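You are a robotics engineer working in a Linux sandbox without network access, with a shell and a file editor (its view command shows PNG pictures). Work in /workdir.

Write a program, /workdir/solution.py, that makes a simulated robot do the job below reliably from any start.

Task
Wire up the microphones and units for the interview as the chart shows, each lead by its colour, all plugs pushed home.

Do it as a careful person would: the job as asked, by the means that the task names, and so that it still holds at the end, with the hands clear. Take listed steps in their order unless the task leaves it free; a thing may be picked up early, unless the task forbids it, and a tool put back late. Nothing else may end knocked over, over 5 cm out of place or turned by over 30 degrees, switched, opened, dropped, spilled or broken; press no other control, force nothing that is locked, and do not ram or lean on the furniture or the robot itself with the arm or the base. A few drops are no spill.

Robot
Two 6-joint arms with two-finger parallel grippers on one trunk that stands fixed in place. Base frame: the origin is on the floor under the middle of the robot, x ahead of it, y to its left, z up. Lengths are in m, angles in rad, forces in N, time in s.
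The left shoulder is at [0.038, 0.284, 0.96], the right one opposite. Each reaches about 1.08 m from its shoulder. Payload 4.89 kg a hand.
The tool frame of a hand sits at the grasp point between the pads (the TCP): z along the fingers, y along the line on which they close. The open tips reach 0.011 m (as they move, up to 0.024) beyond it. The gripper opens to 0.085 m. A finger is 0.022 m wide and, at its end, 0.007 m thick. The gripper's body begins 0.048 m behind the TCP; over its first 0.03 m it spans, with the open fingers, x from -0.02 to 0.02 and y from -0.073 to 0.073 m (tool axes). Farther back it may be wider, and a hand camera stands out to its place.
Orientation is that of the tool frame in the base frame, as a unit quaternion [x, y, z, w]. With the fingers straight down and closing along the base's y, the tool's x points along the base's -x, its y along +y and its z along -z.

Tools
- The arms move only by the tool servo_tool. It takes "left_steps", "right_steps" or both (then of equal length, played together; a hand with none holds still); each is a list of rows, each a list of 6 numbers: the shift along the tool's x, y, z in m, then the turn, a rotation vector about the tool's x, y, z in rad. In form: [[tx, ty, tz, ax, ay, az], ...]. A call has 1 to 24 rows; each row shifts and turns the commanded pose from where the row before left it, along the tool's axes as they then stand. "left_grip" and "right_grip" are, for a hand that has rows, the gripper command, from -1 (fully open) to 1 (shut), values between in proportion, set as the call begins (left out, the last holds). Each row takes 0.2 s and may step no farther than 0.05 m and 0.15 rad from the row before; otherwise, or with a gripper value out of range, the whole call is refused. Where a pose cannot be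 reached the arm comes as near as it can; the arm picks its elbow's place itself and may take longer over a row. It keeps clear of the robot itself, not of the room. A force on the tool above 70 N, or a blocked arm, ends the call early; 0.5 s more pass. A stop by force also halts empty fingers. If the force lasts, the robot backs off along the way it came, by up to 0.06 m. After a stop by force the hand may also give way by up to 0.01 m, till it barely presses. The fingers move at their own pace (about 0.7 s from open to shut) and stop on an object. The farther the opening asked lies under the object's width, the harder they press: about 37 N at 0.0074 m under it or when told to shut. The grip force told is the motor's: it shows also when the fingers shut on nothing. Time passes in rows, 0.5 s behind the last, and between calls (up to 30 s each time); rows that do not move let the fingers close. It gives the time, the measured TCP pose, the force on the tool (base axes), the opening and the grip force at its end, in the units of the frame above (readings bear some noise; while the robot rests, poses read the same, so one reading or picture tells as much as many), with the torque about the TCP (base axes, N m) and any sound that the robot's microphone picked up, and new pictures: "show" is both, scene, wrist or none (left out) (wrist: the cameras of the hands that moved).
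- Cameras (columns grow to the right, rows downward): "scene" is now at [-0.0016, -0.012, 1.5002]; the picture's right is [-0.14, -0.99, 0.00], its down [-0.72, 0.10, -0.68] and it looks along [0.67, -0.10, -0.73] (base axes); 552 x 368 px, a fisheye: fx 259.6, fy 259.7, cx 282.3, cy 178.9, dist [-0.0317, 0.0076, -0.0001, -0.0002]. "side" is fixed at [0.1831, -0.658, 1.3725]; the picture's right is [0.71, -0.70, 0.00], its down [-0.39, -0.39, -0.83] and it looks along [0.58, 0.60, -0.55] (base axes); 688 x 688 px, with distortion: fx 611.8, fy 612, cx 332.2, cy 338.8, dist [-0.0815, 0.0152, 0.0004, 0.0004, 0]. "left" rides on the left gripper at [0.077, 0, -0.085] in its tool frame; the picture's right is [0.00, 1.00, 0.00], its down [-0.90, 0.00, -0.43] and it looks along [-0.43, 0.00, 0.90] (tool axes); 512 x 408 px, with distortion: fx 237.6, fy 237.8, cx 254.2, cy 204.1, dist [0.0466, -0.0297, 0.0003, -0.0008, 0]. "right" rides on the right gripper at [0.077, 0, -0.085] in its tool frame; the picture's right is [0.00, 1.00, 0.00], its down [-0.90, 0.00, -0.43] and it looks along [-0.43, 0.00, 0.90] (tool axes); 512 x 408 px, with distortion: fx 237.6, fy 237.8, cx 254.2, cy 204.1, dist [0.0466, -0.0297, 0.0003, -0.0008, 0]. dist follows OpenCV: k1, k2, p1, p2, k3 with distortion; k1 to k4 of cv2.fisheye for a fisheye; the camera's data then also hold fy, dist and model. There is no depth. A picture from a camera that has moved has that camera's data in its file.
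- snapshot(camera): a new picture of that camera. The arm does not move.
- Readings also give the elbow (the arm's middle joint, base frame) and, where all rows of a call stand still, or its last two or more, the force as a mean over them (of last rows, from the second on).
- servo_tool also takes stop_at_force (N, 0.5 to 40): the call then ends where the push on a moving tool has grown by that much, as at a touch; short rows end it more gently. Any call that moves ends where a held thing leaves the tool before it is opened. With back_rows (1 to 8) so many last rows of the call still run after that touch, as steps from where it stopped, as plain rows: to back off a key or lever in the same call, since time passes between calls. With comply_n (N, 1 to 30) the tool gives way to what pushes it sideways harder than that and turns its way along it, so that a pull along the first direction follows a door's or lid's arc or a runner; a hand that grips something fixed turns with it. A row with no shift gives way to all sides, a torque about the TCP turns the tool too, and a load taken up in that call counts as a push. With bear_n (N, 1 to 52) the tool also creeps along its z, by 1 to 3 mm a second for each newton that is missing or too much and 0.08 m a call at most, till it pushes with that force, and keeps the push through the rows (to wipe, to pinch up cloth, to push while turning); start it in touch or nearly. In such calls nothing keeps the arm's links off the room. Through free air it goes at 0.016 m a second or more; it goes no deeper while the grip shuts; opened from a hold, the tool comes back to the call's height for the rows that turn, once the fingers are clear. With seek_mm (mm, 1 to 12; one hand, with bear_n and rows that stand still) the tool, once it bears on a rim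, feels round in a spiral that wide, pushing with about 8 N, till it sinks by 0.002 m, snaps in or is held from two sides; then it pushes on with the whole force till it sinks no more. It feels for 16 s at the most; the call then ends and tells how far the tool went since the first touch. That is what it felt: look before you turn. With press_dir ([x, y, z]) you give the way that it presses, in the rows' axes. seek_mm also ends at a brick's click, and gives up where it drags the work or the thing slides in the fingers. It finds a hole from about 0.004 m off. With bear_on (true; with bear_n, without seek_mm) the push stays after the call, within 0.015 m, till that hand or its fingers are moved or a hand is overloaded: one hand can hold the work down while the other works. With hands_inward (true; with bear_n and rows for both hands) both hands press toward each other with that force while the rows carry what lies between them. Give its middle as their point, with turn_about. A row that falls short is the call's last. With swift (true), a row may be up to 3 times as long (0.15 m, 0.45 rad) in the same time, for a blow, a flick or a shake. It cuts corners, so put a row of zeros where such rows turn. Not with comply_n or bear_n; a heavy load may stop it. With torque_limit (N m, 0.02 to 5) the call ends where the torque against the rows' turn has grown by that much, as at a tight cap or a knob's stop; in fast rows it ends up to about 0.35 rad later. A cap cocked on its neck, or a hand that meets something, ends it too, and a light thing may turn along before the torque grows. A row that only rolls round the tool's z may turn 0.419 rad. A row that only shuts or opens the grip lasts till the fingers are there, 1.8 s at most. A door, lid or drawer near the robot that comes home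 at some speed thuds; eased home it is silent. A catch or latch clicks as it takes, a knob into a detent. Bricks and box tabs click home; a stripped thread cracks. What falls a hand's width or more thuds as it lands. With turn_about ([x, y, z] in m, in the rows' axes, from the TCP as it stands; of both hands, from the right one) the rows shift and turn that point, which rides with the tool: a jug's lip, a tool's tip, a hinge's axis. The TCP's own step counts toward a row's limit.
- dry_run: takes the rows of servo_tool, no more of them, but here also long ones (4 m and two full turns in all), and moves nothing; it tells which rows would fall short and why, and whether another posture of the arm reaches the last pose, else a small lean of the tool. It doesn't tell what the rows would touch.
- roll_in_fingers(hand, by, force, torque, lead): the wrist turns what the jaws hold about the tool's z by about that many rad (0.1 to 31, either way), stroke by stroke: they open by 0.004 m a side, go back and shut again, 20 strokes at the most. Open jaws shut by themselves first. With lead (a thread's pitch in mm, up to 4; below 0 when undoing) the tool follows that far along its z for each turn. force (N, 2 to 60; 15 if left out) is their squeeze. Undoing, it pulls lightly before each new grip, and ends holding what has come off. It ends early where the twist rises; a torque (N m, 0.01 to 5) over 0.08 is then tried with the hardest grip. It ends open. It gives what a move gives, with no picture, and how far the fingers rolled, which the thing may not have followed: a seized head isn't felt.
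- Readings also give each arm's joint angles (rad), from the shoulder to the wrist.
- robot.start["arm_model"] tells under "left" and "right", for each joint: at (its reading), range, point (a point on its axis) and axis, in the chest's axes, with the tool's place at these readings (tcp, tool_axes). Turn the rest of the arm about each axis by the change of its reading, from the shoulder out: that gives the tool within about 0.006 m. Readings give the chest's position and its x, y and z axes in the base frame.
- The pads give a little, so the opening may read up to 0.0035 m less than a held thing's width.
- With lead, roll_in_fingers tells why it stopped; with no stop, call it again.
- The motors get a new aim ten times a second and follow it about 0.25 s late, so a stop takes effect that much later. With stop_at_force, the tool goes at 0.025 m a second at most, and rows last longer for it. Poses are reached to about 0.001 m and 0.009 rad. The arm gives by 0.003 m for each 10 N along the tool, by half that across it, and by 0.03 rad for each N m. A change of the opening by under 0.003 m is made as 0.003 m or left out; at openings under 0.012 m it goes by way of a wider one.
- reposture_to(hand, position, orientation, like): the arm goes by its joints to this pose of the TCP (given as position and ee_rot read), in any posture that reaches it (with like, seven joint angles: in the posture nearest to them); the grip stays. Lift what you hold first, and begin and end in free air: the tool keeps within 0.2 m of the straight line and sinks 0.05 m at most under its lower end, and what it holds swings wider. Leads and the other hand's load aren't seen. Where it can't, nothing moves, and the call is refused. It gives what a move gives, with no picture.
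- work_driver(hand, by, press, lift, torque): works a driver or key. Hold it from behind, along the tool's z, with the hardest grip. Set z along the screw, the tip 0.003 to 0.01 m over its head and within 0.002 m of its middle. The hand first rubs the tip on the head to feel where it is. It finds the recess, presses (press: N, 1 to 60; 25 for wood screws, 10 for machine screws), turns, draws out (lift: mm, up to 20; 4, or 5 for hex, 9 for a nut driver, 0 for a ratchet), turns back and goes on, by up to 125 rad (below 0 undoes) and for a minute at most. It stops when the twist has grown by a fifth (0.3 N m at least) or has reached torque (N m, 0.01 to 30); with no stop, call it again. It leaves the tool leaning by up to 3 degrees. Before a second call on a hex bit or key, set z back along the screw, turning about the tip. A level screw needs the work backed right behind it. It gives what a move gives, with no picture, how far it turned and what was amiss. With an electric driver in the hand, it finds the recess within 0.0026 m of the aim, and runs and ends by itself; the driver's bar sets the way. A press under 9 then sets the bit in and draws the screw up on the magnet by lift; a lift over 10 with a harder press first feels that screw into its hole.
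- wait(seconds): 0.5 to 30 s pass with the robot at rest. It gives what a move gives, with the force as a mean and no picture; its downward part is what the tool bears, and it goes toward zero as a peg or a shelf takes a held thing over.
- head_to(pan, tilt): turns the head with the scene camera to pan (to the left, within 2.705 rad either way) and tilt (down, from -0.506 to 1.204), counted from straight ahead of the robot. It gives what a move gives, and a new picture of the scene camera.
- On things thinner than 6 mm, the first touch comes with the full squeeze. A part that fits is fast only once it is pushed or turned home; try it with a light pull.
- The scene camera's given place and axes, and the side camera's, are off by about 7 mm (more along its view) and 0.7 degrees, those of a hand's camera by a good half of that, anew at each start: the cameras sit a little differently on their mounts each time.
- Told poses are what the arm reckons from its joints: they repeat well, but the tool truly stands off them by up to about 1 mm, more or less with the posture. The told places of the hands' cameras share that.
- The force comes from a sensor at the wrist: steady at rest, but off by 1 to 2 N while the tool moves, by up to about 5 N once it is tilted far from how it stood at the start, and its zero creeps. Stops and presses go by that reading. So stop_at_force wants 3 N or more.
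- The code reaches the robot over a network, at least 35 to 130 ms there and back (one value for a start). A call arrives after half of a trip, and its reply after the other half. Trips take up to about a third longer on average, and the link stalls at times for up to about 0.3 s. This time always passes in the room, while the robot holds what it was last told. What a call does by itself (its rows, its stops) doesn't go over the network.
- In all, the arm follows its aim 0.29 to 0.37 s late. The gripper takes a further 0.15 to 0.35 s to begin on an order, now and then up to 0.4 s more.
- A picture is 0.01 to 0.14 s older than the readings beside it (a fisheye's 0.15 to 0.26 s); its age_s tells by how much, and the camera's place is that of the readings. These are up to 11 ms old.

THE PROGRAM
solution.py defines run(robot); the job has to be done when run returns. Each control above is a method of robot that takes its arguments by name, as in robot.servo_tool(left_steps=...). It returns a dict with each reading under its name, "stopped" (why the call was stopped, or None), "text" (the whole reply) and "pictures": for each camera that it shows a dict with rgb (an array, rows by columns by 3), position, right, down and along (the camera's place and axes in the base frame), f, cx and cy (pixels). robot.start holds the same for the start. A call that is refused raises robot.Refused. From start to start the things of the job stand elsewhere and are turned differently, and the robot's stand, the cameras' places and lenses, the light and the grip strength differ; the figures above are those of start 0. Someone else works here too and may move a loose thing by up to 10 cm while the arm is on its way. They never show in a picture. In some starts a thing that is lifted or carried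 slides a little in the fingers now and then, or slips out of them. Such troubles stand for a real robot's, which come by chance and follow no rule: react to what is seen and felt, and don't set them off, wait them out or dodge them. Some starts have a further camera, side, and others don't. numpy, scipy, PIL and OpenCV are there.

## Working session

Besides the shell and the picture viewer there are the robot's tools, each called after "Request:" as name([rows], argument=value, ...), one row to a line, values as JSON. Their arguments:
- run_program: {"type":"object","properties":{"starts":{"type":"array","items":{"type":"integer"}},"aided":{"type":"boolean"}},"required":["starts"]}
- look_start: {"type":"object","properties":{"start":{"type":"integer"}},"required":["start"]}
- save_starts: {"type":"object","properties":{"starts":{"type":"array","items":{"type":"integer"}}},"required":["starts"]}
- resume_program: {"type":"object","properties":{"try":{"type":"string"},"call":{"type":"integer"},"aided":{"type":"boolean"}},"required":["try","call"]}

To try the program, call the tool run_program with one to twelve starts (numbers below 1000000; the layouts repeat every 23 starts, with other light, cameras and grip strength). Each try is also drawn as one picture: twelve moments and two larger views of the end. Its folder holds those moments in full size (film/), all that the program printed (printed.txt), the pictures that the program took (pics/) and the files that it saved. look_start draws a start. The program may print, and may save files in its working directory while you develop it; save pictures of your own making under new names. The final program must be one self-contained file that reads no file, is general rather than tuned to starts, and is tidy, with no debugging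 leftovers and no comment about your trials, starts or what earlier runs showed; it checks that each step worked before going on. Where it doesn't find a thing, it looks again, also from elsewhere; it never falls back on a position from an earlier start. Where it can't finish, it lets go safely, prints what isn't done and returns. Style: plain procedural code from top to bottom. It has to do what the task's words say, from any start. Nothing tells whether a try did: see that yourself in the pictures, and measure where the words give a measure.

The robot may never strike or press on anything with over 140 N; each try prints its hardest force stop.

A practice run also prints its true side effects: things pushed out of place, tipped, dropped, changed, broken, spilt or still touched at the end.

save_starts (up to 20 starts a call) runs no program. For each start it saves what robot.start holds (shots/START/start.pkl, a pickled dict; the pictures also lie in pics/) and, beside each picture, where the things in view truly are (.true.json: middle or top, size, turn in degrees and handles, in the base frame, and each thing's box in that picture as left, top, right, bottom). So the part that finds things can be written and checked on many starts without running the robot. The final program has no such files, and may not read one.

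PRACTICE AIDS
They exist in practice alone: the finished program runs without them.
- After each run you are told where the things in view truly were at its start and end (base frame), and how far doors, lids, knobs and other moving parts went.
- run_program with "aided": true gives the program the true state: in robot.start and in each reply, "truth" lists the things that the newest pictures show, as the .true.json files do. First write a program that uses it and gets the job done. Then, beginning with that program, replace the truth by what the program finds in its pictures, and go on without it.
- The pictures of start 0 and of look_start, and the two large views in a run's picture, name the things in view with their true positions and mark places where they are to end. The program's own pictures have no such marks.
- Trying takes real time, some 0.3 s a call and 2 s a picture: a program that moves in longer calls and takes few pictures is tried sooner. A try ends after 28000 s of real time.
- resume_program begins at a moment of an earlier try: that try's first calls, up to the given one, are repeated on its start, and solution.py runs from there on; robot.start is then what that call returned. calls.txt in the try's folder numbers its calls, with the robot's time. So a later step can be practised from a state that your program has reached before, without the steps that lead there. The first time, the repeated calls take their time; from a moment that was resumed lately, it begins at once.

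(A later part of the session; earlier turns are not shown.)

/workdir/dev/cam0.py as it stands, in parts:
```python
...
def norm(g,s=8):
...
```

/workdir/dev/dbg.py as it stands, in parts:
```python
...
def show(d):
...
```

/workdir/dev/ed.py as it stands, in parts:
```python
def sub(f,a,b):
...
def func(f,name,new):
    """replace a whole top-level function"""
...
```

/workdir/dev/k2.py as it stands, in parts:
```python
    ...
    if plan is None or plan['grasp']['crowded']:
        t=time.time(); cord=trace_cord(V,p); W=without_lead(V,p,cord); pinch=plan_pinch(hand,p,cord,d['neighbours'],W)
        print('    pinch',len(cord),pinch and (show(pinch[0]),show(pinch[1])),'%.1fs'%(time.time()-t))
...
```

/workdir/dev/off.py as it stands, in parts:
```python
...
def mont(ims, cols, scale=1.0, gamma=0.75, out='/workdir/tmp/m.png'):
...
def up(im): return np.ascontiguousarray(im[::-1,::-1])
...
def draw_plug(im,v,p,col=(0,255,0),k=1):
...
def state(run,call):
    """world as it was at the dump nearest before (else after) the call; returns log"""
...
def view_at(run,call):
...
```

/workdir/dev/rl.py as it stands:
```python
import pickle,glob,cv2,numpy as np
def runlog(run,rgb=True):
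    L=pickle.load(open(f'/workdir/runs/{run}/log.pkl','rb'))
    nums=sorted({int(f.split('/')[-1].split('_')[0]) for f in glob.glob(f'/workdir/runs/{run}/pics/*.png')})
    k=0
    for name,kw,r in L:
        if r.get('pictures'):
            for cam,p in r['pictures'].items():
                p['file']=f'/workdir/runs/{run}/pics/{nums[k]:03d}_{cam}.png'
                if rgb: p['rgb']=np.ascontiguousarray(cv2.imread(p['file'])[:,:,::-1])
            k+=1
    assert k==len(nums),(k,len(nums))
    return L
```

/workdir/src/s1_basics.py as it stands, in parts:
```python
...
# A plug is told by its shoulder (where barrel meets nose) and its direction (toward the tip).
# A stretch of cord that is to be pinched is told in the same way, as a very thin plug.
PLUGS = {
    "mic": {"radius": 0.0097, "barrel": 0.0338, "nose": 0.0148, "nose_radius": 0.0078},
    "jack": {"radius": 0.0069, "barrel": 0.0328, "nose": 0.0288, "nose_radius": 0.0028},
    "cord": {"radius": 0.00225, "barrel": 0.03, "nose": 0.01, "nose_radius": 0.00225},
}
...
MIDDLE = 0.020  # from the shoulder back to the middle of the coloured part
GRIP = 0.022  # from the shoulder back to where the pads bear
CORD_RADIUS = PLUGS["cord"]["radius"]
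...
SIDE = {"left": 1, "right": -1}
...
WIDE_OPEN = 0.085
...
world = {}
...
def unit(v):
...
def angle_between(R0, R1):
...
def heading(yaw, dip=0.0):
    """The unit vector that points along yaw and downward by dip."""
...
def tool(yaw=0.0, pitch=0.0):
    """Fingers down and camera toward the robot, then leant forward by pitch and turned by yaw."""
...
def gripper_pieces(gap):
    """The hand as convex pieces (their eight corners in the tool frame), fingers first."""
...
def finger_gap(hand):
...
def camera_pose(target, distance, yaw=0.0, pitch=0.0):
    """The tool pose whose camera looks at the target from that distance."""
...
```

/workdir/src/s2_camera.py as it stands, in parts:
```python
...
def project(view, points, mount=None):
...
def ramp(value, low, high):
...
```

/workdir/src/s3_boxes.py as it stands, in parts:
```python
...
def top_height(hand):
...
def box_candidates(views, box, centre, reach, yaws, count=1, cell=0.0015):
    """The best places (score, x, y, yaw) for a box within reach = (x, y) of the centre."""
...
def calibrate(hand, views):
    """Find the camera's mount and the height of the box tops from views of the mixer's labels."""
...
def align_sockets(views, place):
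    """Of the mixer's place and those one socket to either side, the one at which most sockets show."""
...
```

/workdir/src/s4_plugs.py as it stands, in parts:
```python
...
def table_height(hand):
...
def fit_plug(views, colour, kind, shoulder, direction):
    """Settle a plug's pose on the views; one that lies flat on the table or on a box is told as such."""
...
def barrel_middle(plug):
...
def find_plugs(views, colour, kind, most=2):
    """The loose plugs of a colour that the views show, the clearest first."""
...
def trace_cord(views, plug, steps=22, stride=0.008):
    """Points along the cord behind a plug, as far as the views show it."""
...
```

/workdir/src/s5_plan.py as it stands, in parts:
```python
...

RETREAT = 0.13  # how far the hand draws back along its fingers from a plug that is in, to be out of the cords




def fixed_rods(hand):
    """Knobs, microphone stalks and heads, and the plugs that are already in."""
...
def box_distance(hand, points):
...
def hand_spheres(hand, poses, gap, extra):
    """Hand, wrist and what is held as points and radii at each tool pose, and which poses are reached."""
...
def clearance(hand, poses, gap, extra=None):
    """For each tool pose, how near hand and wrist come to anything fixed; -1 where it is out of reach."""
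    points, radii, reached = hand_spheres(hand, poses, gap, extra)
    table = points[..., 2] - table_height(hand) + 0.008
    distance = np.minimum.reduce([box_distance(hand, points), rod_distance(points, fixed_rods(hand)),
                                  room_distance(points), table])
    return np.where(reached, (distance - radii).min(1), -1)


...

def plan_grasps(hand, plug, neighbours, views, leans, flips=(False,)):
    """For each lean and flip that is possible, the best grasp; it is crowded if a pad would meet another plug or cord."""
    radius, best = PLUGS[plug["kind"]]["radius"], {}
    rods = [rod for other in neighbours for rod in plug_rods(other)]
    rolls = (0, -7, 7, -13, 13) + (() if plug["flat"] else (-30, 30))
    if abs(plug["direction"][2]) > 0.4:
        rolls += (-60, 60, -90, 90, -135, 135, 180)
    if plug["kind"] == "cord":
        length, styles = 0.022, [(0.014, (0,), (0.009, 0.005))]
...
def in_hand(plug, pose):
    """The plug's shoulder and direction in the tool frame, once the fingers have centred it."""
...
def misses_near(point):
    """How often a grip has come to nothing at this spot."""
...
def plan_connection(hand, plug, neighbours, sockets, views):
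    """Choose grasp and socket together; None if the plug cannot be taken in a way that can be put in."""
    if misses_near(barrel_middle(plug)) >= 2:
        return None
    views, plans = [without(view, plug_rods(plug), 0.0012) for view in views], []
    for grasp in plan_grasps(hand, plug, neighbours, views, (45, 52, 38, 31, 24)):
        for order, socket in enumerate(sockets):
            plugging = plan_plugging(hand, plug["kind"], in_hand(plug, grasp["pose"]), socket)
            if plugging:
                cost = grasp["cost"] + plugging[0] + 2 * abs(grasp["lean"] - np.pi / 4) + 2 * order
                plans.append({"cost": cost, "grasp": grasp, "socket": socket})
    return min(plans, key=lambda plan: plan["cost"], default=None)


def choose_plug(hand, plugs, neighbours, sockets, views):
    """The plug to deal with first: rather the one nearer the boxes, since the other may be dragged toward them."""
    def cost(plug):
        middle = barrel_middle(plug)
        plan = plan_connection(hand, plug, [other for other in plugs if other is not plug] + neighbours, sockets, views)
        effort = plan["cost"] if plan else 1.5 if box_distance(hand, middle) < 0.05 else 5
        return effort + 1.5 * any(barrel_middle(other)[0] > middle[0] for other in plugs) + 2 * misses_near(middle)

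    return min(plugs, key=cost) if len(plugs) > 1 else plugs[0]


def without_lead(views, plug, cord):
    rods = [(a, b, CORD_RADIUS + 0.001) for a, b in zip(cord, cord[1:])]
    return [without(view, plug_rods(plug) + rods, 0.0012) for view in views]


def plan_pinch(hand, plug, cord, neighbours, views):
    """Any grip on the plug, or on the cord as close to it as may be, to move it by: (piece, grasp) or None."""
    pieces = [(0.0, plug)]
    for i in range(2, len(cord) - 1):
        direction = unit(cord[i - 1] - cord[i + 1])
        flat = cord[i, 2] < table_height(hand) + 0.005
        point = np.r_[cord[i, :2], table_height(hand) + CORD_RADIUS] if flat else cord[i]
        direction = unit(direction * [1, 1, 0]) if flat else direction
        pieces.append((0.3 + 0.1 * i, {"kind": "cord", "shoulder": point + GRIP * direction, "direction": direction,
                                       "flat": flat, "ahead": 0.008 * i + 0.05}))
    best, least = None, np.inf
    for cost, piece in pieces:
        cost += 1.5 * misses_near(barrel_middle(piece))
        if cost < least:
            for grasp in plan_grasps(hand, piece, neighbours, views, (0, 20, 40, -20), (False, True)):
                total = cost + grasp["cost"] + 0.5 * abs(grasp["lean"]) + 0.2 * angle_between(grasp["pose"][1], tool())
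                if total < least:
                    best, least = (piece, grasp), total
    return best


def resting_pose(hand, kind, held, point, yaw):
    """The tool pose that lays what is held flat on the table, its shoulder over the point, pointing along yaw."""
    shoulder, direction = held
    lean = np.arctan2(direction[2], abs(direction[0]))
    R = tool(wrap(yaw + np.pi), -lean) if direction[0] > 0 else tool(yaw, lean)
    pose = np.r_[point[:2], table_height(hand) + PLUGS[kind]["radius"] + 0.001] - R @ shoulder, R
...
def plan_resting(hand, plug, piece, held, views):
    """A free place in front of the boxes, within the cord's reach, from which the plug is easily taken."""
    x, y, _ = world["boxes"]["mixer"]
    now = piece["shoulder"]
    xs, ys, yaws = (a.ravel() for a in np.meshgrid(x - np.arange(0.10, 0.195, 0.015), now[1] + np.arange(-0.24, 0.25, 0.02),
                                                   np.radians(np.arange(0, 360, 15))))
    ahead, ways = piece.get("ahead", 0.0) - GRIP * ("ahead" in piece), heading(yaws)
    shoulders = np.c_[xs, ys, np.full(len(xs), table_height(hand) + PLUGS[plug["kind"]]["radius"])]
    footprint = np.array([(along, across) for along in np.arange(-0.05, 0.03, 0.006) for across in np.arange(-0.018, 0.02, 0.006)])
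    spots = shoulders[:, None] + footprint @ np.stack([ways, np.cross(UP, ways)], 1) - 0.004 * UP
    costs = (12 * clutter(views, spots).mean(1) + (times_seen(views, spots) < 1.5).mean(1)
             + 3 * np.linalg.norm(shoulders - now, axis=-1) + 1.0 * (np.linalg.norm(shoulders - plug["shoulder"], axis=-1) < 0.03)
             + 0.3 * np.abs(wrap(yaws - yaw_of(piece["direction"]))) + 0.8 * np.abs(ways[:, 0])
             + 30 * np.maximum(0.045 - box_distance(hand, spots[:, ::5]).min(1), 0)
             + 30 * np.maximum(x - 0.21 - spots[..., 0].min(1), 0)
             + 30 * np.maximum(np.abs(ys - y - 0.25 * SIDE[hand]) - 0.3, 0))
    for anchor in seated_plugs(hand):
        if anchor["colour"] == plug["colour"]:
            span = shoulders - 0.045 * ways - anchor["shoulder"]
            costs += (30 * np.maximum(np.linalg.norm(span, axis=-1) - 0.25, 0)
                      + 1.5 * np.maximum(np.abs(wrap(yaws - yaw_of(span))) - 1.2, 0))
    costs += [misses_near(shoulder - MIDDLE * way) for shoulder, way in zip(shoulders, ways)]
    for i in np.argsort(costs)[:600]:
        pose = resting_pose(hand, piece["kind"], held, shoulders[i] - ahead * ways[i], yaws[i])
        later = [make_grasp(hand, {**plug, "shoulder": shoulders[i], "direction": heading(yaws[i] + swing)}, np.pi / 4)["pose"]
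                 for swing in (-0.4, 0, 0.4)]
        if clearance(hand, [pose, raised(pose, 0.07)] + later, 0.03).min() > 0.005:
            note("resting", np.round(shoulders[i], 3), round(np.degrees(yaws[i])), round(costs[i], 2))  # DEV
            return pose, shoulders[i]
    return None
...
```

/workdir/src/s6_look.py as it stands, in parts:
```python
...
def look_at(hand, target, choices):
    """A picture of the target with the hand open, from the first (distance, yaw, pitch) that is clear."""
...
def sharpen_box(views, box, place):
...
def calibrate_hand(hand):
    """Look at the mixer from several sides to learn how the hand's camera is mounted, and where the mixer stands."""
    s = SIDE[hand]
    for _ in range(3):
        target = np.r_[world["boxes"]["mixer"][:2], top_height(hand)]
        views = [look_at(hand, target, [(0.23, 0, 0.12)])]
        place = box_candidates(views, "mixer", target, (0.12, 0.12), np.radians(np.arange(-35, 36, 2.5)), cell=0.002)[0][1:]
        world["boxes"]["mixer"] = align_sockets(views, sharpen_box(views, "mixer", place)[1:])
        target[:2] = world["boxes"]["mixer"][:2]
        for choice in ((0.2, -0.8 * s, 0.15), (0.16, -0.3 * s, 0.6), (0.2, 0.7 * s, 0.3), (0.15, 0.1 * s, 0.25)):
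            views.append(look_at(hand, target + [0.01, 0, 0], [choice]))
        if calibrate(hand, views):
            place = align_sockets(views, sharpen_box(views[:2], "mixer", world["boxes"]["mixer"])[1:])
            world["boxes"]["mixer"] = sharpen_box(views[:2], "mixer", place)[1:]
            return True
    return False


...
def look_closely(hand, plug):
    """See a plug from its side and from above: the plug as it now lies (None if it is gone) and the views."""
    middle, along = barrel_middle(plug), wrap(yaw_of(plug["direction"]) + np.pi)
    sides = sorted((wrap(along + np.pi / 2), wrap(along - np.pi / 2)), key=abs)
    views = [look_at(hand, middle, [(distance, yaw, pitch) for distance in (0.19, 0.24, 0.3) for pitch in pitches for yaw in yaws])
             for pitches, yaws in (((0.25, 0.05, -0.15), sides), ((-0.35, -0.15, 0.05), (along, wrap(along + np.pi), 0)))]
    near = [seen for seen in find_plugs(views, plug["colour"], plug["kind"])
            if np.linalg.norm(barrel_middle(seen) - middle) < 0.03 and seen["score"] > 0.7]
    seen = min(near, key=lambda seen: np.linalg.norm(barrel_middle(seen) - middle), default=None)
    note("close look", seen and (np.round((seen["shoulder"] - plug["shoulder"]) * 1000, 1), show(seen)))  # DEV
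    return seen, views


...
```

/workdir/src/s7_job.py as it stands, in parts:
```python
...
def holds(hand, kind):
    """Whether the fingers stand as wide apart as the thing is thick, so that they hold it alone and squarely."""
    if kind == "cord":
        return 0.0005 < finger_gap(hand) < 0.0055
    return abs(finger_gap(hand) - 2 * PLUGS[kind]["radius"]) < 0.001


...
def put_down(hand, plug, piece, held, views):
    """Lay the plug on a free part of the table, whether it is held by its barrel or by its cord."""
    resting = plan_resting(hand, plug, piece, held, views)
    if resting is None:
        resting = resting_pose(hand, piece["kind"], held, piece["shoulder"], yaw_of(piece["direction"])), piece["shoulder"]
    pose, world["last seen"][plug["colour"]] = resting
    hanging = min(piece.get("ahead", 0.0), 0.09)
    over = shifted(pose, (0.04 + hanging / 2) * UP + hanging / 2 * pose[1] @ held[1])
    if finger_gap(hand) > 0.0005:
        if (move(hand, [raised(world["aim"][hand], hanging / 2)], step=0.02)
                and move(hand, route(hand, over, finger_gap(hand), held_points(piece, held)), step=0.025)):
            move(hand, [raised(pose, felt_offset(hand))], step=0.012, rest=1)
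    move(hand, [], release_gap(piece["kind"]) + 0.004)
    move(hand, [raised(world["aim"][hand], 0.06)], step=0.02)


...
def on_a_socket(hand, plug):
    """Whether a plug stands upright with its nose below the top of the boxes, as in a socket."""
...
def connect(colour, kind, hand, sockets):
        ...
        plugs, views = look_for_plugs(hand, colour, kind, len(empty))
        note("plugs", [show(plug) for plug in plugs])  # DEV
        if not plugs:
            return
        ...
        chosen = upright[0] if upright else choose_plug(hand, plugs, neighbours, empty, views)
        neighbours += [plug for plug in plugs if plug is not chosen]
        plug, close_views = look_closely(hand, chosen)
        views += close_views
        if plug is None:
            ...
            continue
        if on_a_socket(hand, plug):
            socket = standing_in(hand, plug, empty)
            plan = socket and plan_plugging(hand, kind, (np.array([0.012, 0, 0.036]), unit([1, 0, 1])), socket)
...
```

View /workdir/tmp/m.png

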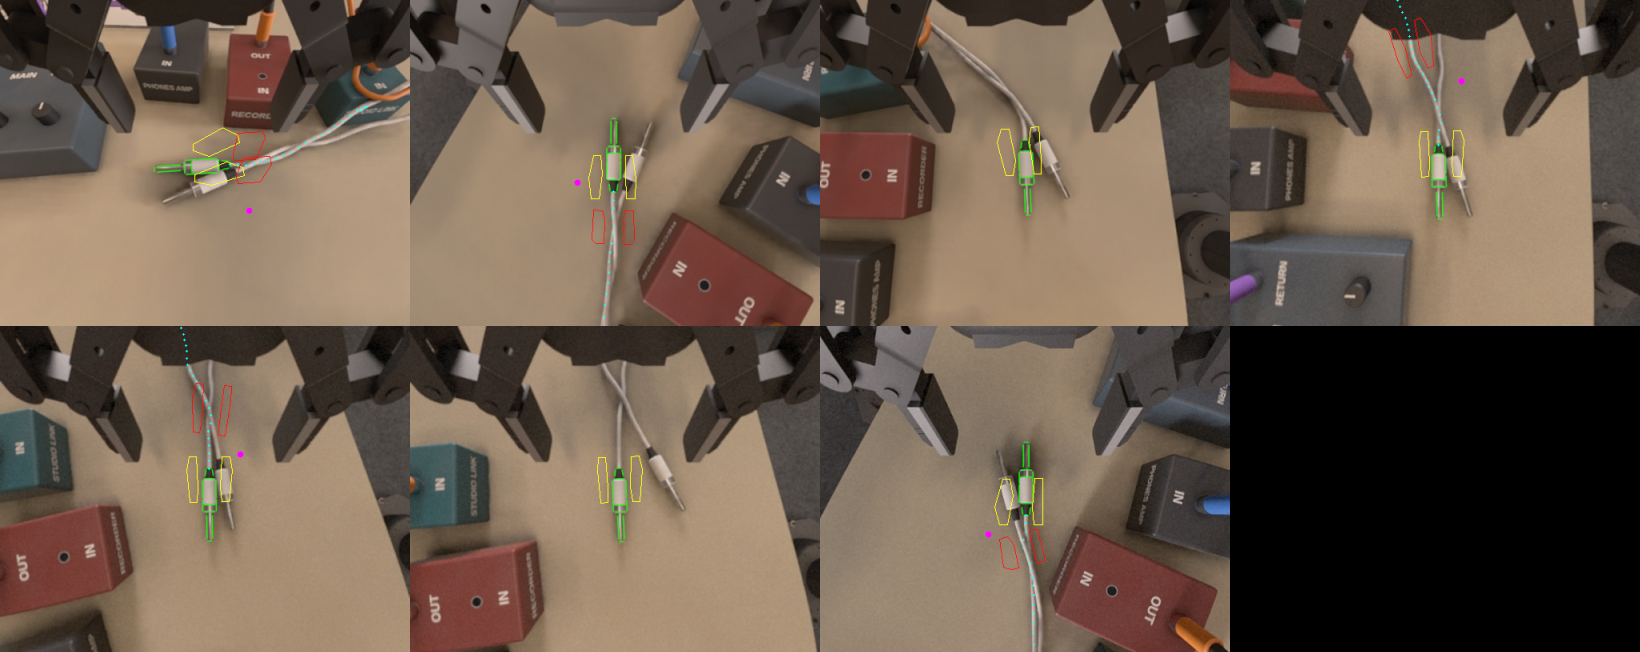

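```bash
cd /workdir; sed -n 1,80p dev/off.py; cat dev/ed.py; cat > dev/k3.py <<'E'
from off import *
for a in sys.argv[1:]:
    r,c=a.split(':'); run=r.replace('_','_start'); L,d=state(run,int(c))
    V=[view_at(run,k) for k in d['views']]; p=d['plug']; hand=d['hand']
    twins=[n for n in d['neighbours'] if n['colour']==p['colour']]
    for q in [p]+twins:
        nb=[n for n in d['neighbours']+[p] if n is not q]
        plan=plan_connection(hand,q,nb,d['empty'],V[:2])
        print(a,show(q),'box %.0f'%(1000*box_distance(hand,barrel_middle(q))),'|',plan and (plan['socket'],show(plan['grasp']),round(plan['cost'],2)))
E
python3 dev/k3.py 012_66:161 012_62:159 012_47:160 012_50:299 012_68:311 012_47:314
```

```text
import pickle,glob,sys,os,time
for f in sorted(glob.glob('/workdir/src/s[0-9]*.py')): exec(compile(open(f).read(),f,'exec'))
np.set_printoptions(precision=3,suppress=True,linewidth=170)
SURVEY=[1,2,4,8,10,11,12,14,16,17,20,22]
def load(n,mount=True):
    L=pickle.load(open(f'/workdir/runs/008_start{n}/log.pkl','rb'))
    world.clear(); world.update({'mount':{},'table colour':{},'top':{},'boxes':{},"seated":set(),"misses":[],"touches":{"left":[],"right":[]},'random':np.random.default_rng(0)})
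    f=f'/workdir/tmp/cal{n}.pkl'
    if mount and os.path.exists(f): world.update(pickle.load(open(f,'rb')))
    V=[]
    for e in L:
        world['reading']=e['r']; V.append(make_view(e['cam'],e['pic']))
    learn_table_colour(V[0]); learn_table_colour(V[1])
    return L,V
def mont(ims, cols, scale=1.0, gamma=0.75, out='/workdir/tmp/m.png'):
    ims=[(np.clip(i,0,1)*255).astype(np.uint8) if i.dtype!=np.uint8 else i for i in ims]
    ims=[np.dstack([i]*3) if i.ndim==2 else i for i in ims]
    ims=[cv2.resize(i,None,fx=scale,fy=scale,interpolation=cv2.INTER_CUBIC if scale>1 else cv2.INTER_AREA) for i in ims]
    h=max(i.shape[0] for i in ims); w=max(i.shape[1] for i in ims)
    rows=(len(ims)+cols-1)//cols
    M=np.zeros((rows*h,cols*w,3),np.uint8)
    for k,i in enumerate(ims):
        M[k//cols*h:k//cols*h+i.shape[0],k%cols*w:k%cols*w+i.shape[1]]=i
    M=(255*(M/255.)**gamma).astype(np.uint8)
    cv2.imwrite(out,M[:,:,::-1])
def up(im): return np.ascontiguousarray(im[::-1,::-1])
def note(*a): print(*a)
exec(open("/workdir/dev/dbg.py").read().split("def show")[1].split("_make_view = ")[0].join(["def show",""]))
def draw_box(im,v,name,place,col=(0,255,0)):
    hx,hy=half_size(name); z=top_height(v['hand'])
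    c=project(v,on_box(place,[[hx,hy],[hx,-hy],[-hx,-hy],[-hx,hy]],z))
    cv2.polylines(im,[np.round(c*16).astype(np.int32)],True,col,1,cv2.LINE_AA,4)
    for l,s in SOCKETS[name].items():
        q=project(v,on_box(place,s,z)); cv2.circle(im,tuple(np.round(q*16).astype(int)),20,col,-1,cv2.LINE_AA,4)
def draw_plug(im,v,p,col=(0,255,0),k=1):
    for e in plug_outline(p['kind']):
        q=(plug_pixels(v,p['shoulder'][None],p['direction'][None],e[0])[0]+0.5)*k-0.5
        cv2.polylines(im,[np.round(q*16).astype(np.int32)],False,col,1,cv2.LINE_AA,4)
from rl import runlog
RUNS={}
def state(run,call):
    """world as it was at the dump nearest before (else after) the call; returns log"""
    if run not in RUNS: RUNS[run]=(runlog(run,False),pickle.load(open(f'/workdir/runs/{run}/dumps.pkl','rb')))
    L,D=RUNS[run]
    d=next((d for d in D if d['call']>=call),D[-1])
    world.clear(); world.update(pickle.loads(pickle.dumps(d['world']))); world['reading']=L[call][2]
    return L,d
def view_at(run,call):
    L=RUNS[run][0]; r={**L[call-1][2],**L[call][2]}; hand,p=list(r['pictures'].items())[0]
    p=dict(p,rgb=np.ascontiguousarray(cv2.imread(p['file'])[:,:,::-1]))
    old=world.get('reading'); world['reading']=r; v=make_view(hand,p); v['call']=call; world['reading']=old
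    return v
def sub(f,a,b):
    f='/workdir/src/'+[x for x in __import__('os').listdir('/workdir/src') if x.startswith(f)][0]
    s=open(f).read(); assert s.count(a)==1,(f,a,s.count(a)); open(f,'w').write(s.replace(a,b))
def func(f,name,new):
    """replace a whole top-level function"""
    import re
    f='/workdir/src/'+[x for x in __import__('os').listdir('/workdir/src') if x.startswith(f)][0]
    s=open(f).read(); m=re.search(r'^def %s\(.*?(?=^\S|\Z)'%name,s,re.S|re.M); assert m,name
    m=re.search(r'^def %s\(.*?\n(?=\n*(?:def |# -|[A-Z_]+ = |\Z))'%name,s,re.S|re.M)
    open(f,'w').write(s[:m.start()]+new.strip('\n')+'\n'*bool(new.strip())+s[m.end():])
012_66:161 jack [ 0.844 -0.292  0.748] yaw 68 dip -0 flat 1.08 box 29 | None
012_66:161 jack [ 0.809 -0.279  0.748] yaw 100 dip -0 flat 1.06 box 54 | (('amp', 'IN'), 'lean 45 roll -7 depth 3.9 gap 23.8 CROWDED cost 4.65', np.float64(5.01))
012_62:159 jack [ 0.833 -0.25   0.748] yaw 120 dip -0 flat 0.99 box 45 | None
012_62:159 jack [ 0.804 -0.267  0.748] yaw 120 dip -0 flat 0.90 box 57 | (('amp', 'IN'), 'lean 31 roll 0 depth 6.2 gap 23.8 cost 0.13', np.float64(1.05))
012_47:160 jack [ 0.838 -0.196  0.748] yaw 96 dip -0 flat 1.11 box 43 | (('amp', 'IN'), 'lean 24 roll -7 depth 3.7 gap 23.8 cost 0.75', np.float64(1.9))
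012_47:160 jack [ 0.805 -0.199  0.748] yaw 95 dip -0 flat 1.07 box 55 | (('amp', 'IN'), 'lean 31 roll 0 depth 6.2 gap 23.8 cost 0.36', np.float64(1.29))
012_50:299 jack [ 0.787 -0.268  0.748] yaw 94 dip -0 flat 0.84 box 58 | (('recorder', 'IN'), 'lean 45 roll -7 depth 3.9 gap 23.8 CROWDED cost 5.80', np.float64(6.15))
012_50:299 jack [ 0.764 -0.276  0.748] yaw 114 dip -0 flat 0.99 box 72 | (('recorder', 'IN'), 'lean 38 roll 0 depth 6.2 gap 23.8 CROWDED cost 5.26', np.float64(5.92))
012_68:311 jack [ 0.757 -0.276  0.753] yaw 94 dip -9 AIR 0.96 box 77 | (('recorder', 'IN'), 'lean 45 roll 0 depth 7.4 gap 23.8 CROWDED cost 4.89', np.float64(5.25))
012_68:311 jack [ 0.734 -0.277  0.748] yaw 111 dip -0 flat 0.99 box 83 | (('recorder', 'IN'), 'lean 45 roll 0 depth 6.1 gap 23.8 CROWDED cost 5.31', np.float64(5.67))
012_47:314 jack [ 0.773 -0.231  0.748] yaw 115 dip -0 flat 0.79 box 62 | (('recorder', 'IN'), 'lean 45 roll -7 depth 3.6 gap 23.8 CROWDED cost 5.70', np.float64(6.05))
012_47:314 jack [ 0.756 -0.246  0.748] yaw 131 dip -0 flat 0.81 box 73 | (('recorder', 'IN'), 'lean 45 roll -7 depth 3.9 gap 23.8 CROWDED cost 5.50', np.float64(5.85))
```

```bash
cd /workdir; sed -n '/--- blue/,/--- purple/p' runs/012_start62/notes.txt | grep -E "plugs|PINCH|resting|plan" | cut -c1-260; python3 dev/k2.py 012_62:159 012_62:176 012_62:201 012_47:160 012_47:184 012_48:212 012_50:230 012_60:248 2>&1 | grep -v "^    [0-9r]" | cut -c1-250
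```

```text
[157 315s] plugs ['jack [ 0.804 -0.267  0.748] yaw 120 dip -0 flat 0.90', 'jack [ 0.834 -0.25   0.748] yaw 121 dip -0 flat 0.89']
[159 325s] PINCH None ('jack [ 0.833 -0.25   0.748] yaw 120 dip -0 flat 0.99', 'lean -20 roll 0 depth 6.2 gap 23.8 cost 0.10')
[167 338s] resting [ 0.693 -0.33   0.748] 90 0.64
[174 351s] plugs ['jack [ 0.678 -0.323  0.748] yaw 119 dip -0 flat 1.09', 'jack [ 0.804 -0.268  0.748] yaw 102 dip -0 flat 1.04']
[176 362s] plan ('amp', 'IN') lean 24 roll 0 depth 6.2 gap 23.8 cost 0.10 1.25
[206 410s] plugs ['jack [ 0.681 -0.332  0.748] yaw 172 dip -0 flat 1.04']
[208 420s] plan ('mixer', 'PHONES') lean 45 roll 0 depth 6.1 gap 23.8 cost 0.00 0.35
012_62:159 jack [ 0.833 -0.25   0.748] yaw 120 dip -0 flat 0.99 | None 0.6s
    pinch 23 ('jack [ 0.833 -0.25   0.748] yaw 120 dip -0 flat 0.99', 'lean -20 roll 0 depth 6.2 gap 23.8 cost 0.10') 0.9s
resting [ 0.693 -0.33   0.748] 90 0.64
012_62:176 jack [ 0.804 -0.268  0.748] yaw 102 dip -0 flat 1.07 | (('amp', 'IN'), 'lean 24 roll 0 depth 6.2 gap 23.8 cost 0.10', np.float64(1.25)) 1.3s
012_62:201 jack [ 0.68  -0.332  0.748] yaw 172 dip -0 flat 1.05 | (('mixer', 'PHONES'), 'lean 45 roll 0 depth 6.1 gap 23.8 cost 0.00', np.float64(0.35)) 1.0s
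012_47:160 jack [ 0.838 -0.196  0.748] yaw 96 dip -0 flat 1.11 | (('amp', 'IN'), 'lean 24 roll -7 depth 3.7 gap 23.8 cost 0.75', np.float64(1.9)) 0.9s
012_47:184 jack [ 0.8   -0.197  0.743] yaw 120 dip 3 AIR 1.10 | (('mixer', 'PHONES'), 'lean 38 roll 0 depth 3.1 gap 23.8 cost 0.40', np.float64(1.06)) 0.7s
012_48:212 jack [ 0.738 -0.026  0.748] yaw 94 dip -0 flat 1.10 | None 0.5s
    pinch 23 ('jack [ 0.738 -0.026  0.748] yaw 94 dip -0 flat 1.10', 'lean 0 roll -7 depth 3.7 gap 23.8 cost 0.83') 1.4s
resting [ 0.671 -0.026  0.748] 90 0.22
012_50:230 jack [ 0.712 -0.022  0.748] yaw 119 dip -0 flat 1.10 | (('link', 'RETURN'), 'lean 24 roll -7 depth 3.8 gap 19.8 cost 1.00', np.float64(2.15)) 0.8s
012_60:248 jack [ 0.742 -0.049  0.748] yaw 117 dip -0 flat 1.09 | (('link', 'RETURN'), 'lean 24 roll 0 depth 6.2 gap 23.8 cost 0.10', np.float64(1.25)) 1.0s
```

View /workdir/tmp/m.png

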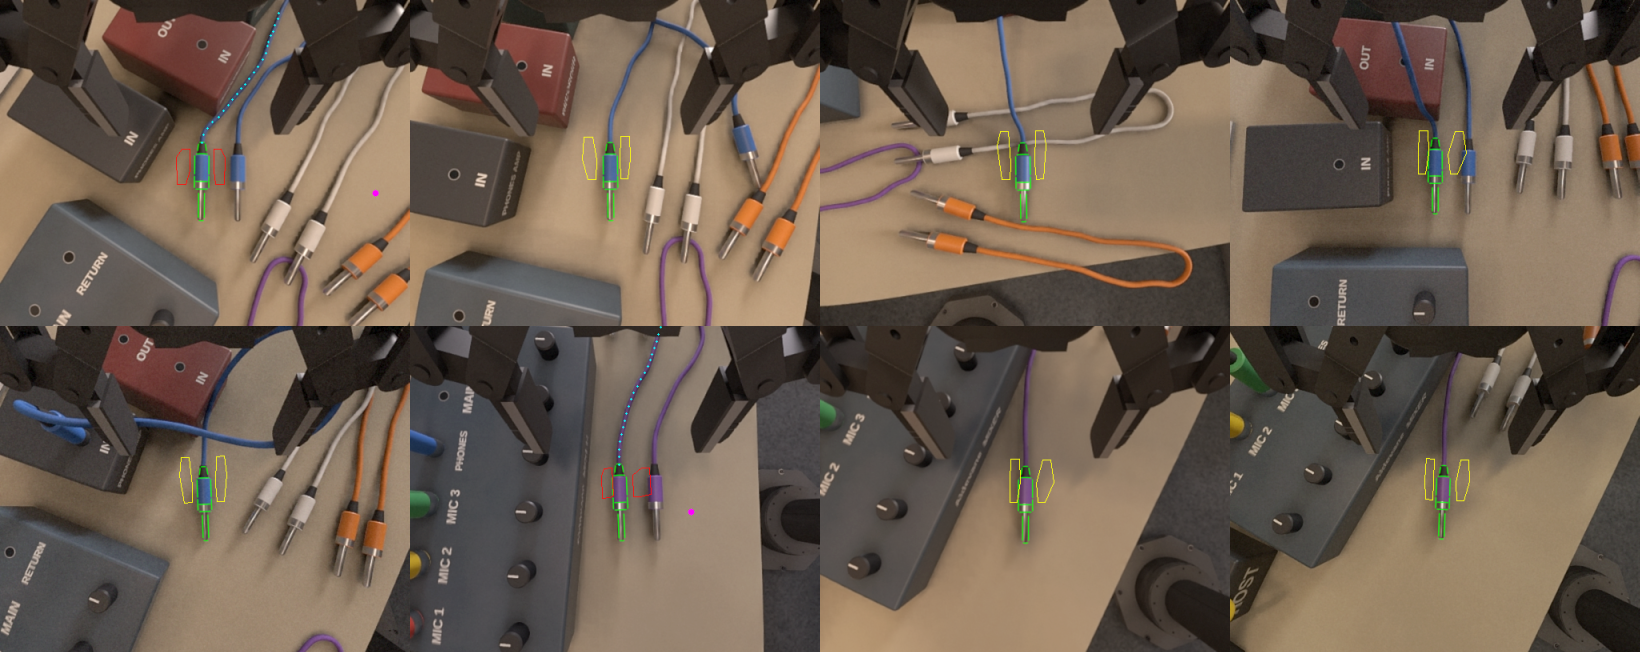

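```bash
cd /workdir; cat > tmp/e1.py <<'E'
import sys; sys.path.insert(0,'/workdir/dev')
from ed import *
sub('s1','''# A stretch of cord that is to be pinched is told in the same way, as a very thin plug.''','''# A stretch of cord or a jack's pin that is to be pinched is told in the same way, as a very thin plug.''')
sub('s1','''    "cord": {"radius": 0.00225''','''    "pin": {"radius": 0.0028, "barrel": 0.03, "nose": 0.01, "nose_radius": 0.0028},
    "cord": {"radius": 0.00225''')
sub('s5','''RETREAT = 0.13  # how far the hand draws back along its fingers from a plug that is in, to be out of the cords




''','''RETREAT = 0.13  # how far the hand draws back along its fingers from a plug that is in, to be out of the cords


''')
sub('s5','''    """For each tool pose, how near hand and wrist come to anything fixed; -1 where it is out of reach."""
    points, radii, reached = hand_spheres(hand, poses, gap, extra)
    table = points[..., 2] - table_height(hand) + 0.008
''','''    """For each tool pose, how near hand and wrist come to anything fixed; -1 where it is out of reach.

    The fingers may go down to the table, whereas the wrist stays above the plugs that lie on it."""
    points, radii, reached = hand_spheres(hand, poses, gap, extra)
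    table = points[..., 2] - table_height(hand) + 0.008 - 0.4 * radii
''')
sub('s5','(45, 52, 38, 31, 24)','(45, 52, 38, 31)')
func('s5','choose_plug','''
def choose_plug(hand, plugs, neighbours, sockets, views):
    """The plug to deal with first: rather the one nearer the boxes, since the other may be dragged toward them.

    Of two that lie against each other it is the one nearer the robot, which has room to be drawn away."""
    if len(plugs) == 1:
        return plugs[0]
    middles = [barrel_middle(plug) for plug in plugs]
    plans = [plan_connection(hand, plug, [twin] + neighbours, sockets, views) for plug, twin in (plugs, plugs[::-1])]
    tangled = (np.linalg.norm(middles[0] - middles[1]) < 0.04 and any(plans)
               and all(plan["grasp"]["crowded"] for plan in plans if plan))
    costs = []
    for plan, middle, twin in zip(plans, middles, middles[::-1]):
        effort = 0 if tangled else plan["cost"] if plan else 1.5 if box_distance(hand, middle) < 0.05 else 5
        costs.append(effort + 1.5 * ((twin[0] > middle[0]) != tangled) + 2 * misses_near(middle))
    return plugs[np.argmin(costs)]
''')
func('s5','plan_pinch','''
def plan_pinch(hand, plug, cord, neighbours, views):
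    """Any grip to move a plug by, on its barrel, its pin or its cord: (piece, grasp) or None.

    A piece tells how far ahead of it the plug's shoulder lies."""
    pieces = [(0.0, plug)]
    if plug["kind"] == "jack":
        shoulder = plug["shoulder"] + (GRIP + 0.016) * plug["direction"]
        pieces.append((0.3, {**plug, "kind": "pin", "shoulder": shoulder, "ahead": -GRIP - 0.016}))
    for i in range(2, len(cord) - 1):
        direction = unit(cord[i - 1] - cord[i + 1])
        flat = cord[i, 2] < table_height(hand) + 0.005
        point = np.r_[cord[i, :2], table_height(hand) + CORD_RADIUS] if flat else cord[i]
        direction = unit(direction * [1, 1, 0]) if flat else direction
        pieces.append((1.5 + 0.1 * i, {"kind": "cord", "shoulder": point + GRIP * direction, "direction": direction,
                                       "flat": flat, "ahead": 0.008 * i + 0.05 - GRIP}))
    best, least = None, np.inf
    for cost, piece in pieces:
        cost += 1.5 * misses_near(barrel_middle(piece))
        leans = (0, -20) if piece["kind"] == "pin" else (0, 20, 40, -20)
        for grasp in plan_grasps(hand, piece, neighbours, views, leans, (False, True)) if cost < least else []:
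            total = cost + grasp["cost"] + 0.5 * abs(grasp["lean"]) + 0.2 * angle_between(grasp["pose"][1], tool())
            if total < least:
                best, least = (piece, grasp), total
    return best
''')
sub('s5','''    now = piece["shoulder"]
''','''    now = plug["shoulder"]
''')
sub('s5','''    ahead, ways = piece.get("ahead", 0.0) - GRIP * ("ahead" in piece), heading(yaws)
''','''    ahead, ways = piece.get("ahead", 0.0), heading(yaws)
''')
sub('s5','''             + 3 * np.linalg.norm(shoulders - now, axis=-1) + 1.0 * (np.linalg.norm(shoulders - plug["shoulder"], axis=-1) < 0.03)
''','''             + 3 * np.linalg.norm(shoulders - now, axis=-1) + 1.0 * (np.linalg.norm(shoulders - now, axis=-1) < 0.025)
''')
sub('s5','''    costs += [misses_near(shoulder''','''    for twin in plug["twins"]:
        beyond = (shoulders - MIDDLE * ways - barrel_middle(twin)) @ unit(barrel_middle(plug) - barrel_middle(twin))
        costs += 0.6 * ramp(beyond, 0.055, 0.02)
    costs += [misses_near(shoulder''')
sub('s7','''    if kind == "cord":
        return 0.0005 < finger_gap(hand) < 0.0055
    return abs(finger_gap(hand) - 2 * PLUGS[kind]["radius"]) < 0.001
''','''    width = 2 * PLUGS[kind]["radius"]
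    return (0.0005 if kind in ("pin", "cord") else width - 0.001) < finger_gap(hand) < width + 0.001
''')
sub('s7','''    hanging = min(piece.get("ahead", 0.0), 0.09)
''','''    hanging = min(piece["ahead"] + GRIP, 0.09) if piece["kind"] == "cord" else 0.0
''')
sub('s7','''        neighbours += [plug for plug in plugs if plug is not chosen]
        plug, close_views = look_closely(hand, chosen)
''','''        twins = [plug for plug in plugs if plug is not chosen]
        neighbours += twins
        plug, close_views = look_closely(hand, chosen)
''')
sub('s7','''        if on_a_socket(hand, plug):
            socket = standing_in''','''        plug["twins"] = twins
        if on_a_socket(hand, plug):
            socket = standing_in''')
sub('s6','''    near = [seen for seen in find_plugs(views, plug["colour"], plug["kind"])
            if np.linalg.norm(barrel_middle(seen) - middle) < 0.03 and seen["score"] > 0.7]
    seen = min(near, key=lambda seen: np.linalg.norm(barrel_middle(seen) - middle), default=None)
''','''    found = find_plugs(views, plug["colour"], plug["kind"])
    if all(seen["score"] < 0.9 or np.linalg.norm(barrel_middle(seen) - middle) > 0.008 for seen in found):
        found.append(fit_plug(views, plug["colour"], plug["kind"], plug["shoulder"], plug["direction"]))
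    near = [seen for seen in found if np.linalg.norm(barrel_middle(seen) - middle) < 0.03 and seen["score"] > 0.7]
    seen = max(near, key=lambda seen: seen["score"] - 25 * np.linalg.norm(barrel_middle(seen) - middle), default=None)
''')
sub('s6','''        for choice in ((0.2, -0.8 * s, 0.15), (0.16, -0.3 * s, 0.6), (0.2, 0.7 * s, 0.3), (0.15, 0.1 * s, 0.25)):
            views.append(look_at(hand, target + [0.01, 0, 0], [choice]))
''','''        for distance, yaw, pitch in ((0.2, -0.8, 0.15), (0.16, -0.3, 0.6), (0.2, 0.7, 0.3), (0.15, 0.1, 0.25)):
            choices = [(distance, (yaw - less) * SIDE[hand], pitch + less / 2) for less in (0, 0.15, 0.3, 0.45, 0.6)]
            views.append(look_at(hand, target + [0.01, 0, 0], choices))
''')
sub('s6','''    s = SIDE[hand]
''','')
E
python3 tmp/e1.py; sed -i 's/^    V=\[view_at(run,k) for k in d\[.views.\]\]; p=d\[.plug.\]; hand=d\[.hand.\]$/&; p.setdefault("twins",[n for n in d["neighbours"] if n["colour"]==p["colour"]])/' dev/k2.py; grep -h -A0 "SHORT" runs/012_start{60,68}/notes.txt | cut -c1-300
cat > tmp/c2.py <<'E'
import sys; sys.path.insert(0,'/workdir/dev')
from off import *
world.update({'top':{},'seated':set()})
for x,y in ((0.83,0.1),(0.885,0.1),(0.83,-0.12),(0.885,-0.12),(0.86,-0.05),(0.86,0.0)):
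  world['boxes']={'mixer':(x,y,0)}
  for hand in SIDE:
    out=[]
    for distance, yaw, pitch in ((0.23,0,0.12),(0.2, -0.8, 0.15), (0.16, -0.3, 0.6), (0.2, 0.7, 0.3), (0.15, 0.1, 0.25)):
        poses=[camera_pose([x+0.01,y,0.784],distance, (yaw - less) * SIDE[hand], pitch + less / 2) for less in (0, 0.15, 0.3, 0.45, 0.6)]
        out.append(''.join('X' if c<0 else '.' if c>0.015 else 'o' for c in clearance(hand,poses,WIDE_OPEN)))
    print(x,y,hand,out)
E
python3 tmp/c2.py
```

```text
[12 34s] FELL SHORT False []
[15 39s] FELL SHORT False []
[19 44s] FELL SHORT True []
[22 46s] FELL SHORT True []
--
[15 45s] FELL SHORT False []
0.83 0.1 left ['.....', '.....', '..o.o', '.....', '.....']
0.83 0.1 right ['.....', '.....', '..o.o', 'X....', '.....']
0.885 0.1 left ['.....', '.....', '..o.o', '.....', '.....']
0.885 0.1 right ['X....', 'XX...', '..o.o', 'XX...', 'XX...']
0.83 -0.12 left ['.....', '.....', '..o.o', 'X....', '.....']
0.83 -0.12 right ['.....', '.....', '..o.o', '.....', '.....']
0.885 -0.12 left ['XX...', 'XX...', '..o.o', 'XXX..', 'XX...']
0.885 -0.12 right ['.....', '.....', '..o.o', '.....', '.....']
0.86 -0.05 left ['.....', '.....', '..o.o', '.....', '.....']
0.86 -0.05 right ['.....', '.....', '..o.o', '.....', '.....']
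0.86 0.0 left ['.....', '.....', '..o.o', '.....', '.....']
0.86 0.0 right ['.....', '.....', '..o.o', '.....', '.....']
```

```bash
cd /workdir; cat > tmp/c2.py <<'E'
import sys; sys.path.insert(0,'/workdir/dev')
from off import *
world.update({'top':{},'seated':set()})
for x,y in ((0.83,0.1),(0.885,0.1),(0.83,-0.12),(0.885,-0.12),(0.86,-0.05)):
  world['boxes']={'mixer':(x,y,0)}
  for hand in SIDE:
    out=[]
    f=lambda poses:''.join('X' if c<0 else '.' if c>0.015 else 'o' for c in clearance(hand,poses,WIDE_OPEN))
    for distance, yaw, pitch in ((0.23,0,0.12),(0.2, -0.8, 0.15), (0.16, -0.3, 0.6), (0.2, 0.7, 0.3), (0.15, 0.1, 0.25)):
        out.append(f([camera_pose([x+0.01,y,0.784],distance, yaw * SIDE[hand], pitch + m) for m in (0, 0.15, 0.3, 0.45)]))
    for shift, distance, pitch in ((0.07, 0.30, 0.15), (-0.07, 0.30, 0.15), (0, 0.36, 0.05), (0.13, 0.28, 0.3)):
        out.append(f([camera_pose([x+0.08,y+(0.33+shift)*SIDE[hand],0.784],distance, 0, pitch + m) for m in (0, 0.15, 0.3, 0.45)]))
    print(x,y,hand,out)
E
python3 tmp/c2.py; grep -h "\] mixer" runs/01[12]*/notes.txt | sed 's/np.float64//g' | awk '{print $5,$6,$7}' | tr -d '[],()' | sort -k2 -n | awk '{printf "%.3f %.3f %.2f; ",$1,$2,$3}'
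```

```text
0.83 0.1 left ['....', '....', '.ooo', '....', '....', '....', '....', '....', '....']
0.83 0.1 right ['....', '....', '.ooo', 'X...', '....', '....', '....', '....', '....']
0.885 0.1 left ['....', '....', '.ooo', '....', '....', '....', '....', '....', '....']
0.885 0.1 right ['X...', 'X...', '.ooo', 'XXXX', 'X...', '....', '....', '....', '....']
0.83 -0.12 left ['....', '....', '.ooo', 'XXXX', '....', '....', '....', '....', '....']
0.83 -0.12 right ['....', '....', '.ooo', '....', '....', '....', '....', '....', '....']
0.885 -0.12 left ['X...', 'X...', '.ooo', 'XXXX', 'XX..', '....', '....', '....', '....']
0.885 -0.12 right ['....', '....', '.ooo', '....', '....', '....', '....', '....', '....']
0.86 -0.05 left ['....', '....', '.ooo', '....', '....', '....', '....', '....', '....']
0.86 -0.05 right ['....', '....', '.ooo', '....', '....', '....', '....', '....', '....']
0.849 -0.093 0.13; 0.883 -0.093 0.04; 0.885 -0.093 0.00; 0.839 -0.091 0.09; 0.851 -0.091 -0.04; 0.851 -0.089 0.00; 0.851 -0.053 -0.04; 0.837 -0.049 0.04; 0.847 -0.047 -0.04; 0.835 -0.045 0.09; 0.845 -0.045 0.04; 0.847 -0.045 -0.04; 0.847 -0.045 0.00; 0.863 -0.045 0.09; 0.839 -0.041 0.04; 0.841 -0.041 0.04; 0.841 -0.035 0.09; 0.831 -0.033 0.00; 0.835 -0.033 0.00; 0.837 0.001 0.04; 0.851 0.003 0.00; 0.867 0.003 0.09; 0.833 0.005 0.04; 0.855 0.011 0.09; 
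```

```bash
cd /workdir; cat > tmp/e2.py <<'E'
import sys; sys.path.insert(0,'/workdir/dev')
from ed import *
func('s6','calibrate_hand','''
def look_at_mixer(hand, distance, yaw, pitch):
    """A picture of the mixer from there or, where the arm does not reach, from nearer to the hand's own side."""
    x, y, _ = world["boxes"]["mixer"]
    choices = [(distance, (yaw - less) * SIDE[hand], pitch + less / 2) for less in (0, 0.15, 0.3, 0.45, 0.6)]
    return look_at(hand, np.array([x + 0.01, y, top_height(hand)]), choices)


def calibrate_hand(hand):
    """Look at the mixer from several sides to learn how the hand's camera is mounted, and where the mixer stands."""
    for _ in range(3):
        views = [look_at_mixer(hand, 0.23, 0, 0.12)]
        place = box_candidates(views, "mixer", np.array(world["boxes"]["mixer"]), (0.12, 0.12),
                               np.radians(np.arange(-35, 36, 2.5)), cell=0.002)[0][1:]
        world["boxes"]["mixer"] = align_sockets(views, sharpen_box(views, "mixer", place)[1:])
        for viewpoint in ((0.2, -0.8, 0.15), (0.16, -0.3, 0.6), (0.2, 0.7, 0.3), (0.15, 0.1, 0.25)):
            views.append(look_at_mixer(hand, *viewpoint))
        if calibrate(hand, views):
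            place = align_sockets(views, sharpen_box(views[:2], "mixer", world["boxes"]["mixer"])[1:])
            world["boxes"]["mixer"] = sharpen_box(views[:2], "mixer", place)[1:]
            return True
    return False
''')
E
python3 tmp/e2.py
cat > dev/k4.py <<'E'
# replay choose_plug + pinch + resting from a dump
from off import *
ims=[]
for a in sys.argv[1:]:
    r,c=a.split(':'); run=r.replace('_','_start'); L,d=state(run,int(c))
    V=[view_at(run,k) for k in d['views']]; p=d['plug']; hand=d['hand']
    plugs=[p]+[n for n in d['neighbours'] if n['colour']==p['colour']]; nb=[n for n in d['neighbours'] if n['colour']!=p['colour']]
    p=choose_plug(hand,plugs,nb,d['empty'],V[:2]); p['twins']=[q for q in plugs if q is not p]; nb+=p['twins']
    plan=plan_connection(hand,p,nb,d['empty'],V)
    print(a,show(p),'|',plan and (plan['socket'],show(plan['grasp']),round(plan['cost'],2)))
    v=V[-1]; im=v['rgb'].copy(); draw_plug(im,v,p)
    def draw_grasp(g,col):
        for piece in (gripper_pieces(g['gap'])[i] for i in (0,5)):
            q=project(v,g['pose'][0]+piece@g['pose'][1].T); cv2.polylines(im,[cv2.convexHull(np.round(q).astype(np.int32))],True,col,1)
    if plan is None or plan['grasp']['crowded']:
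        t=time.time(); cord=trace_cord(V,p); W=without_lead(V,p,cord); pinch=plan_pinch(hand,p,cord,nb,W)
        print('    pinch',pinch and (pinch[0]['kind'],show(pinch[1])),'%.1fs'%(time.time()-t))
        if pinch:
            draw_grasp(pinch[1],(255,0,0))
            r=plan_resting(hand,p,pinch[0],in_hand(pinch[0],pinch[1]['pose']),W)
            if r: cv2.circle(im,tuple(np.round(project(v,r[1])).astype(int)),4,(255,0,255),-1); draw_grasp({'pose':r[0],'gap':0.01},(255,0,255))
    else: draw_grasp(plan['grasp'],(255,255,0))
    ims.append(up(im))
mont(ims,4,0.8)
E
python3 dev/k4.py 012_66:161 012_66:190 012_66:216 012_47:160 012_50:299 012_68:311 012_68:327 012_47:314 012_47:44 012_56:22 012_53:323 012_62:176
```

```text
012_66:161 jack [ 0.809 -0.279  0.748] yaw 100 dip -0 flat 1.06 | (('amp', 'IN'), 'lean 45 roll -7 depth 3.9 gap 23.8 CROWDED cost 4.65', np.float64(5.01))
    pinch ('pin', 'lean 0 roll 0 depth 5.9 gap 15.6 cost 0.00') 1.4s
resting [ 0.697 -0.339  0.748] 90 0.44
012_66:190 jack [ 0.754 -0.394  0.749] yaw 78 dip 2 AIR 1.00 | (('amp', 'IN'), 'lean 45 roll 0 depth 8.6 gap 23.8 CROWDED cost 4.00', np.float64(4.35))
    pinch ('cord', 'lean 0 roll 0 depth 7.1 gap 18.5 flip cost 0.06') 6.3s
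resting [ 0.712 -0.394  0.748] 90 0.22
012_66:216 jack [ 0.679 -0.506  0.748] yaw 99 dip -0 flat 1.03 | (('amp', 'IN'), 'lean 45 roll 0 depth 6.1 gap 23.8 CROWDED cost 5.07', np.float64(5.42))
    pinch ('pin', 'lean 0 roll 0 depth 5.9 gap 15.6 cost 0.00') 1.3s
resting [ 0.697 -0.446  0.748] 90 0.27
012_47:160 jack [ 0.838 -0.196  0.748] yaw 96 dip -0 flat 1.11 | (('amp', 'IN'), 'lean 31 roll -7 depth 3.9 gap 23.8 cost 1.04', np.float64(1.96))
012_50:299 jack [ 0.764 -0.276  0.748] yaw 114 dip -0 flat 0.99 | (('recorder', 'IN'), 'lean 38 roll 0 depth 6.2 gap 23.8 CROWDED cost 5.26', np.float64(5.92))
    pinch ('pin', 'lean 0 roll 0 depth 5.9 gap 15.6 cost 0.00') 1.5s
resting [ 0.731 -0.276  0.748] 90 0.23
012_68:311 jack [ 0.734 -0.277  0.748] yaw 111 dip -0 flat 0.99 | (('recorder', 'IN'), 'lean 45 roll 0 depth 6.1 gap 23.8 CROWDED cost 5.31', np.float64(5.67))
    pinch ('pin', 'lean 0 roll 0 depth 5.9 gap 15.6 cost 0.00') 1.5s
resting [ 0.694 -0.277  0.748] 90 0.23
012_68:327 jack [ 0.75  -0.392  0.748] yaw 85 dip -0 flat 1.00 | (('recorder', 'IN'), 'lean 45 roll 0 depth 6.1 gap 23.8 CROWDED cost 4.69', np.float64(5.04))
    pinch ('pin', 'lean 0 roll 0 depth 5.9 gap 15.6 flip cost 0.32') 1.5s
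resting [ 0.709 -0.392  0.748] 90 0.15
012_47:314 jack [ 0.756 -0.246  0.748] yaw 131 dip -0 flat 0.81 | (('recorder', 'IN'), 'lean 45 roll -7 depth 3.9 gap 23.8 CROWDED cost 5.50', np.float64(5.85))
    pinch ('pin', 'lean 0 roll 0 depth 5.9 gap 15.6 cost 0.00') 1.5s
resting [ 0.721 -0.266  0.748] 90 0.33
012_47:44 mic [0.825 0.198 0.75 ] yaw -94 dip 0 flat 1.11 | (('mixer', 'MIC 1'), 'lean 31 roll 13 depth 4.5 gap 29.4 cost 1.35', np.float64(2.24))
012_56:22 mic [0.824 0.13  0.75 ] yaw -90 dip 0 flat 1.10 | (('host', 'OUT'), 'lean 31 roll 13 depth 4.1 gap 29.4 cost 1.44', np.float64(2.34))
012_53:323 jack [ 0.746 -0.252  0.747] yaw 132 dip 8 AIR 1.06 | (('recorder', 'IN'), 'lean 45 roll 0 depth 9.0 gap 19.8 CROWDED cost 4.14', np.float64(4.49))
    pinch ('pin', 'lean 0 roll 0 depth 2.5 gap 15.6 cost 0.04') 2.2s
resting [ 0.711 -0.272  0.747] 90 0.34
012_62:176 jack [ 0.804 -0.268  0.748] yaw 102 dip -0 flat 1.07 | (('amp', 'IN'), 'lean 31 roll 0 depth 6.2 gap 23.8 cost 0.37', np.float64(1.3))
```

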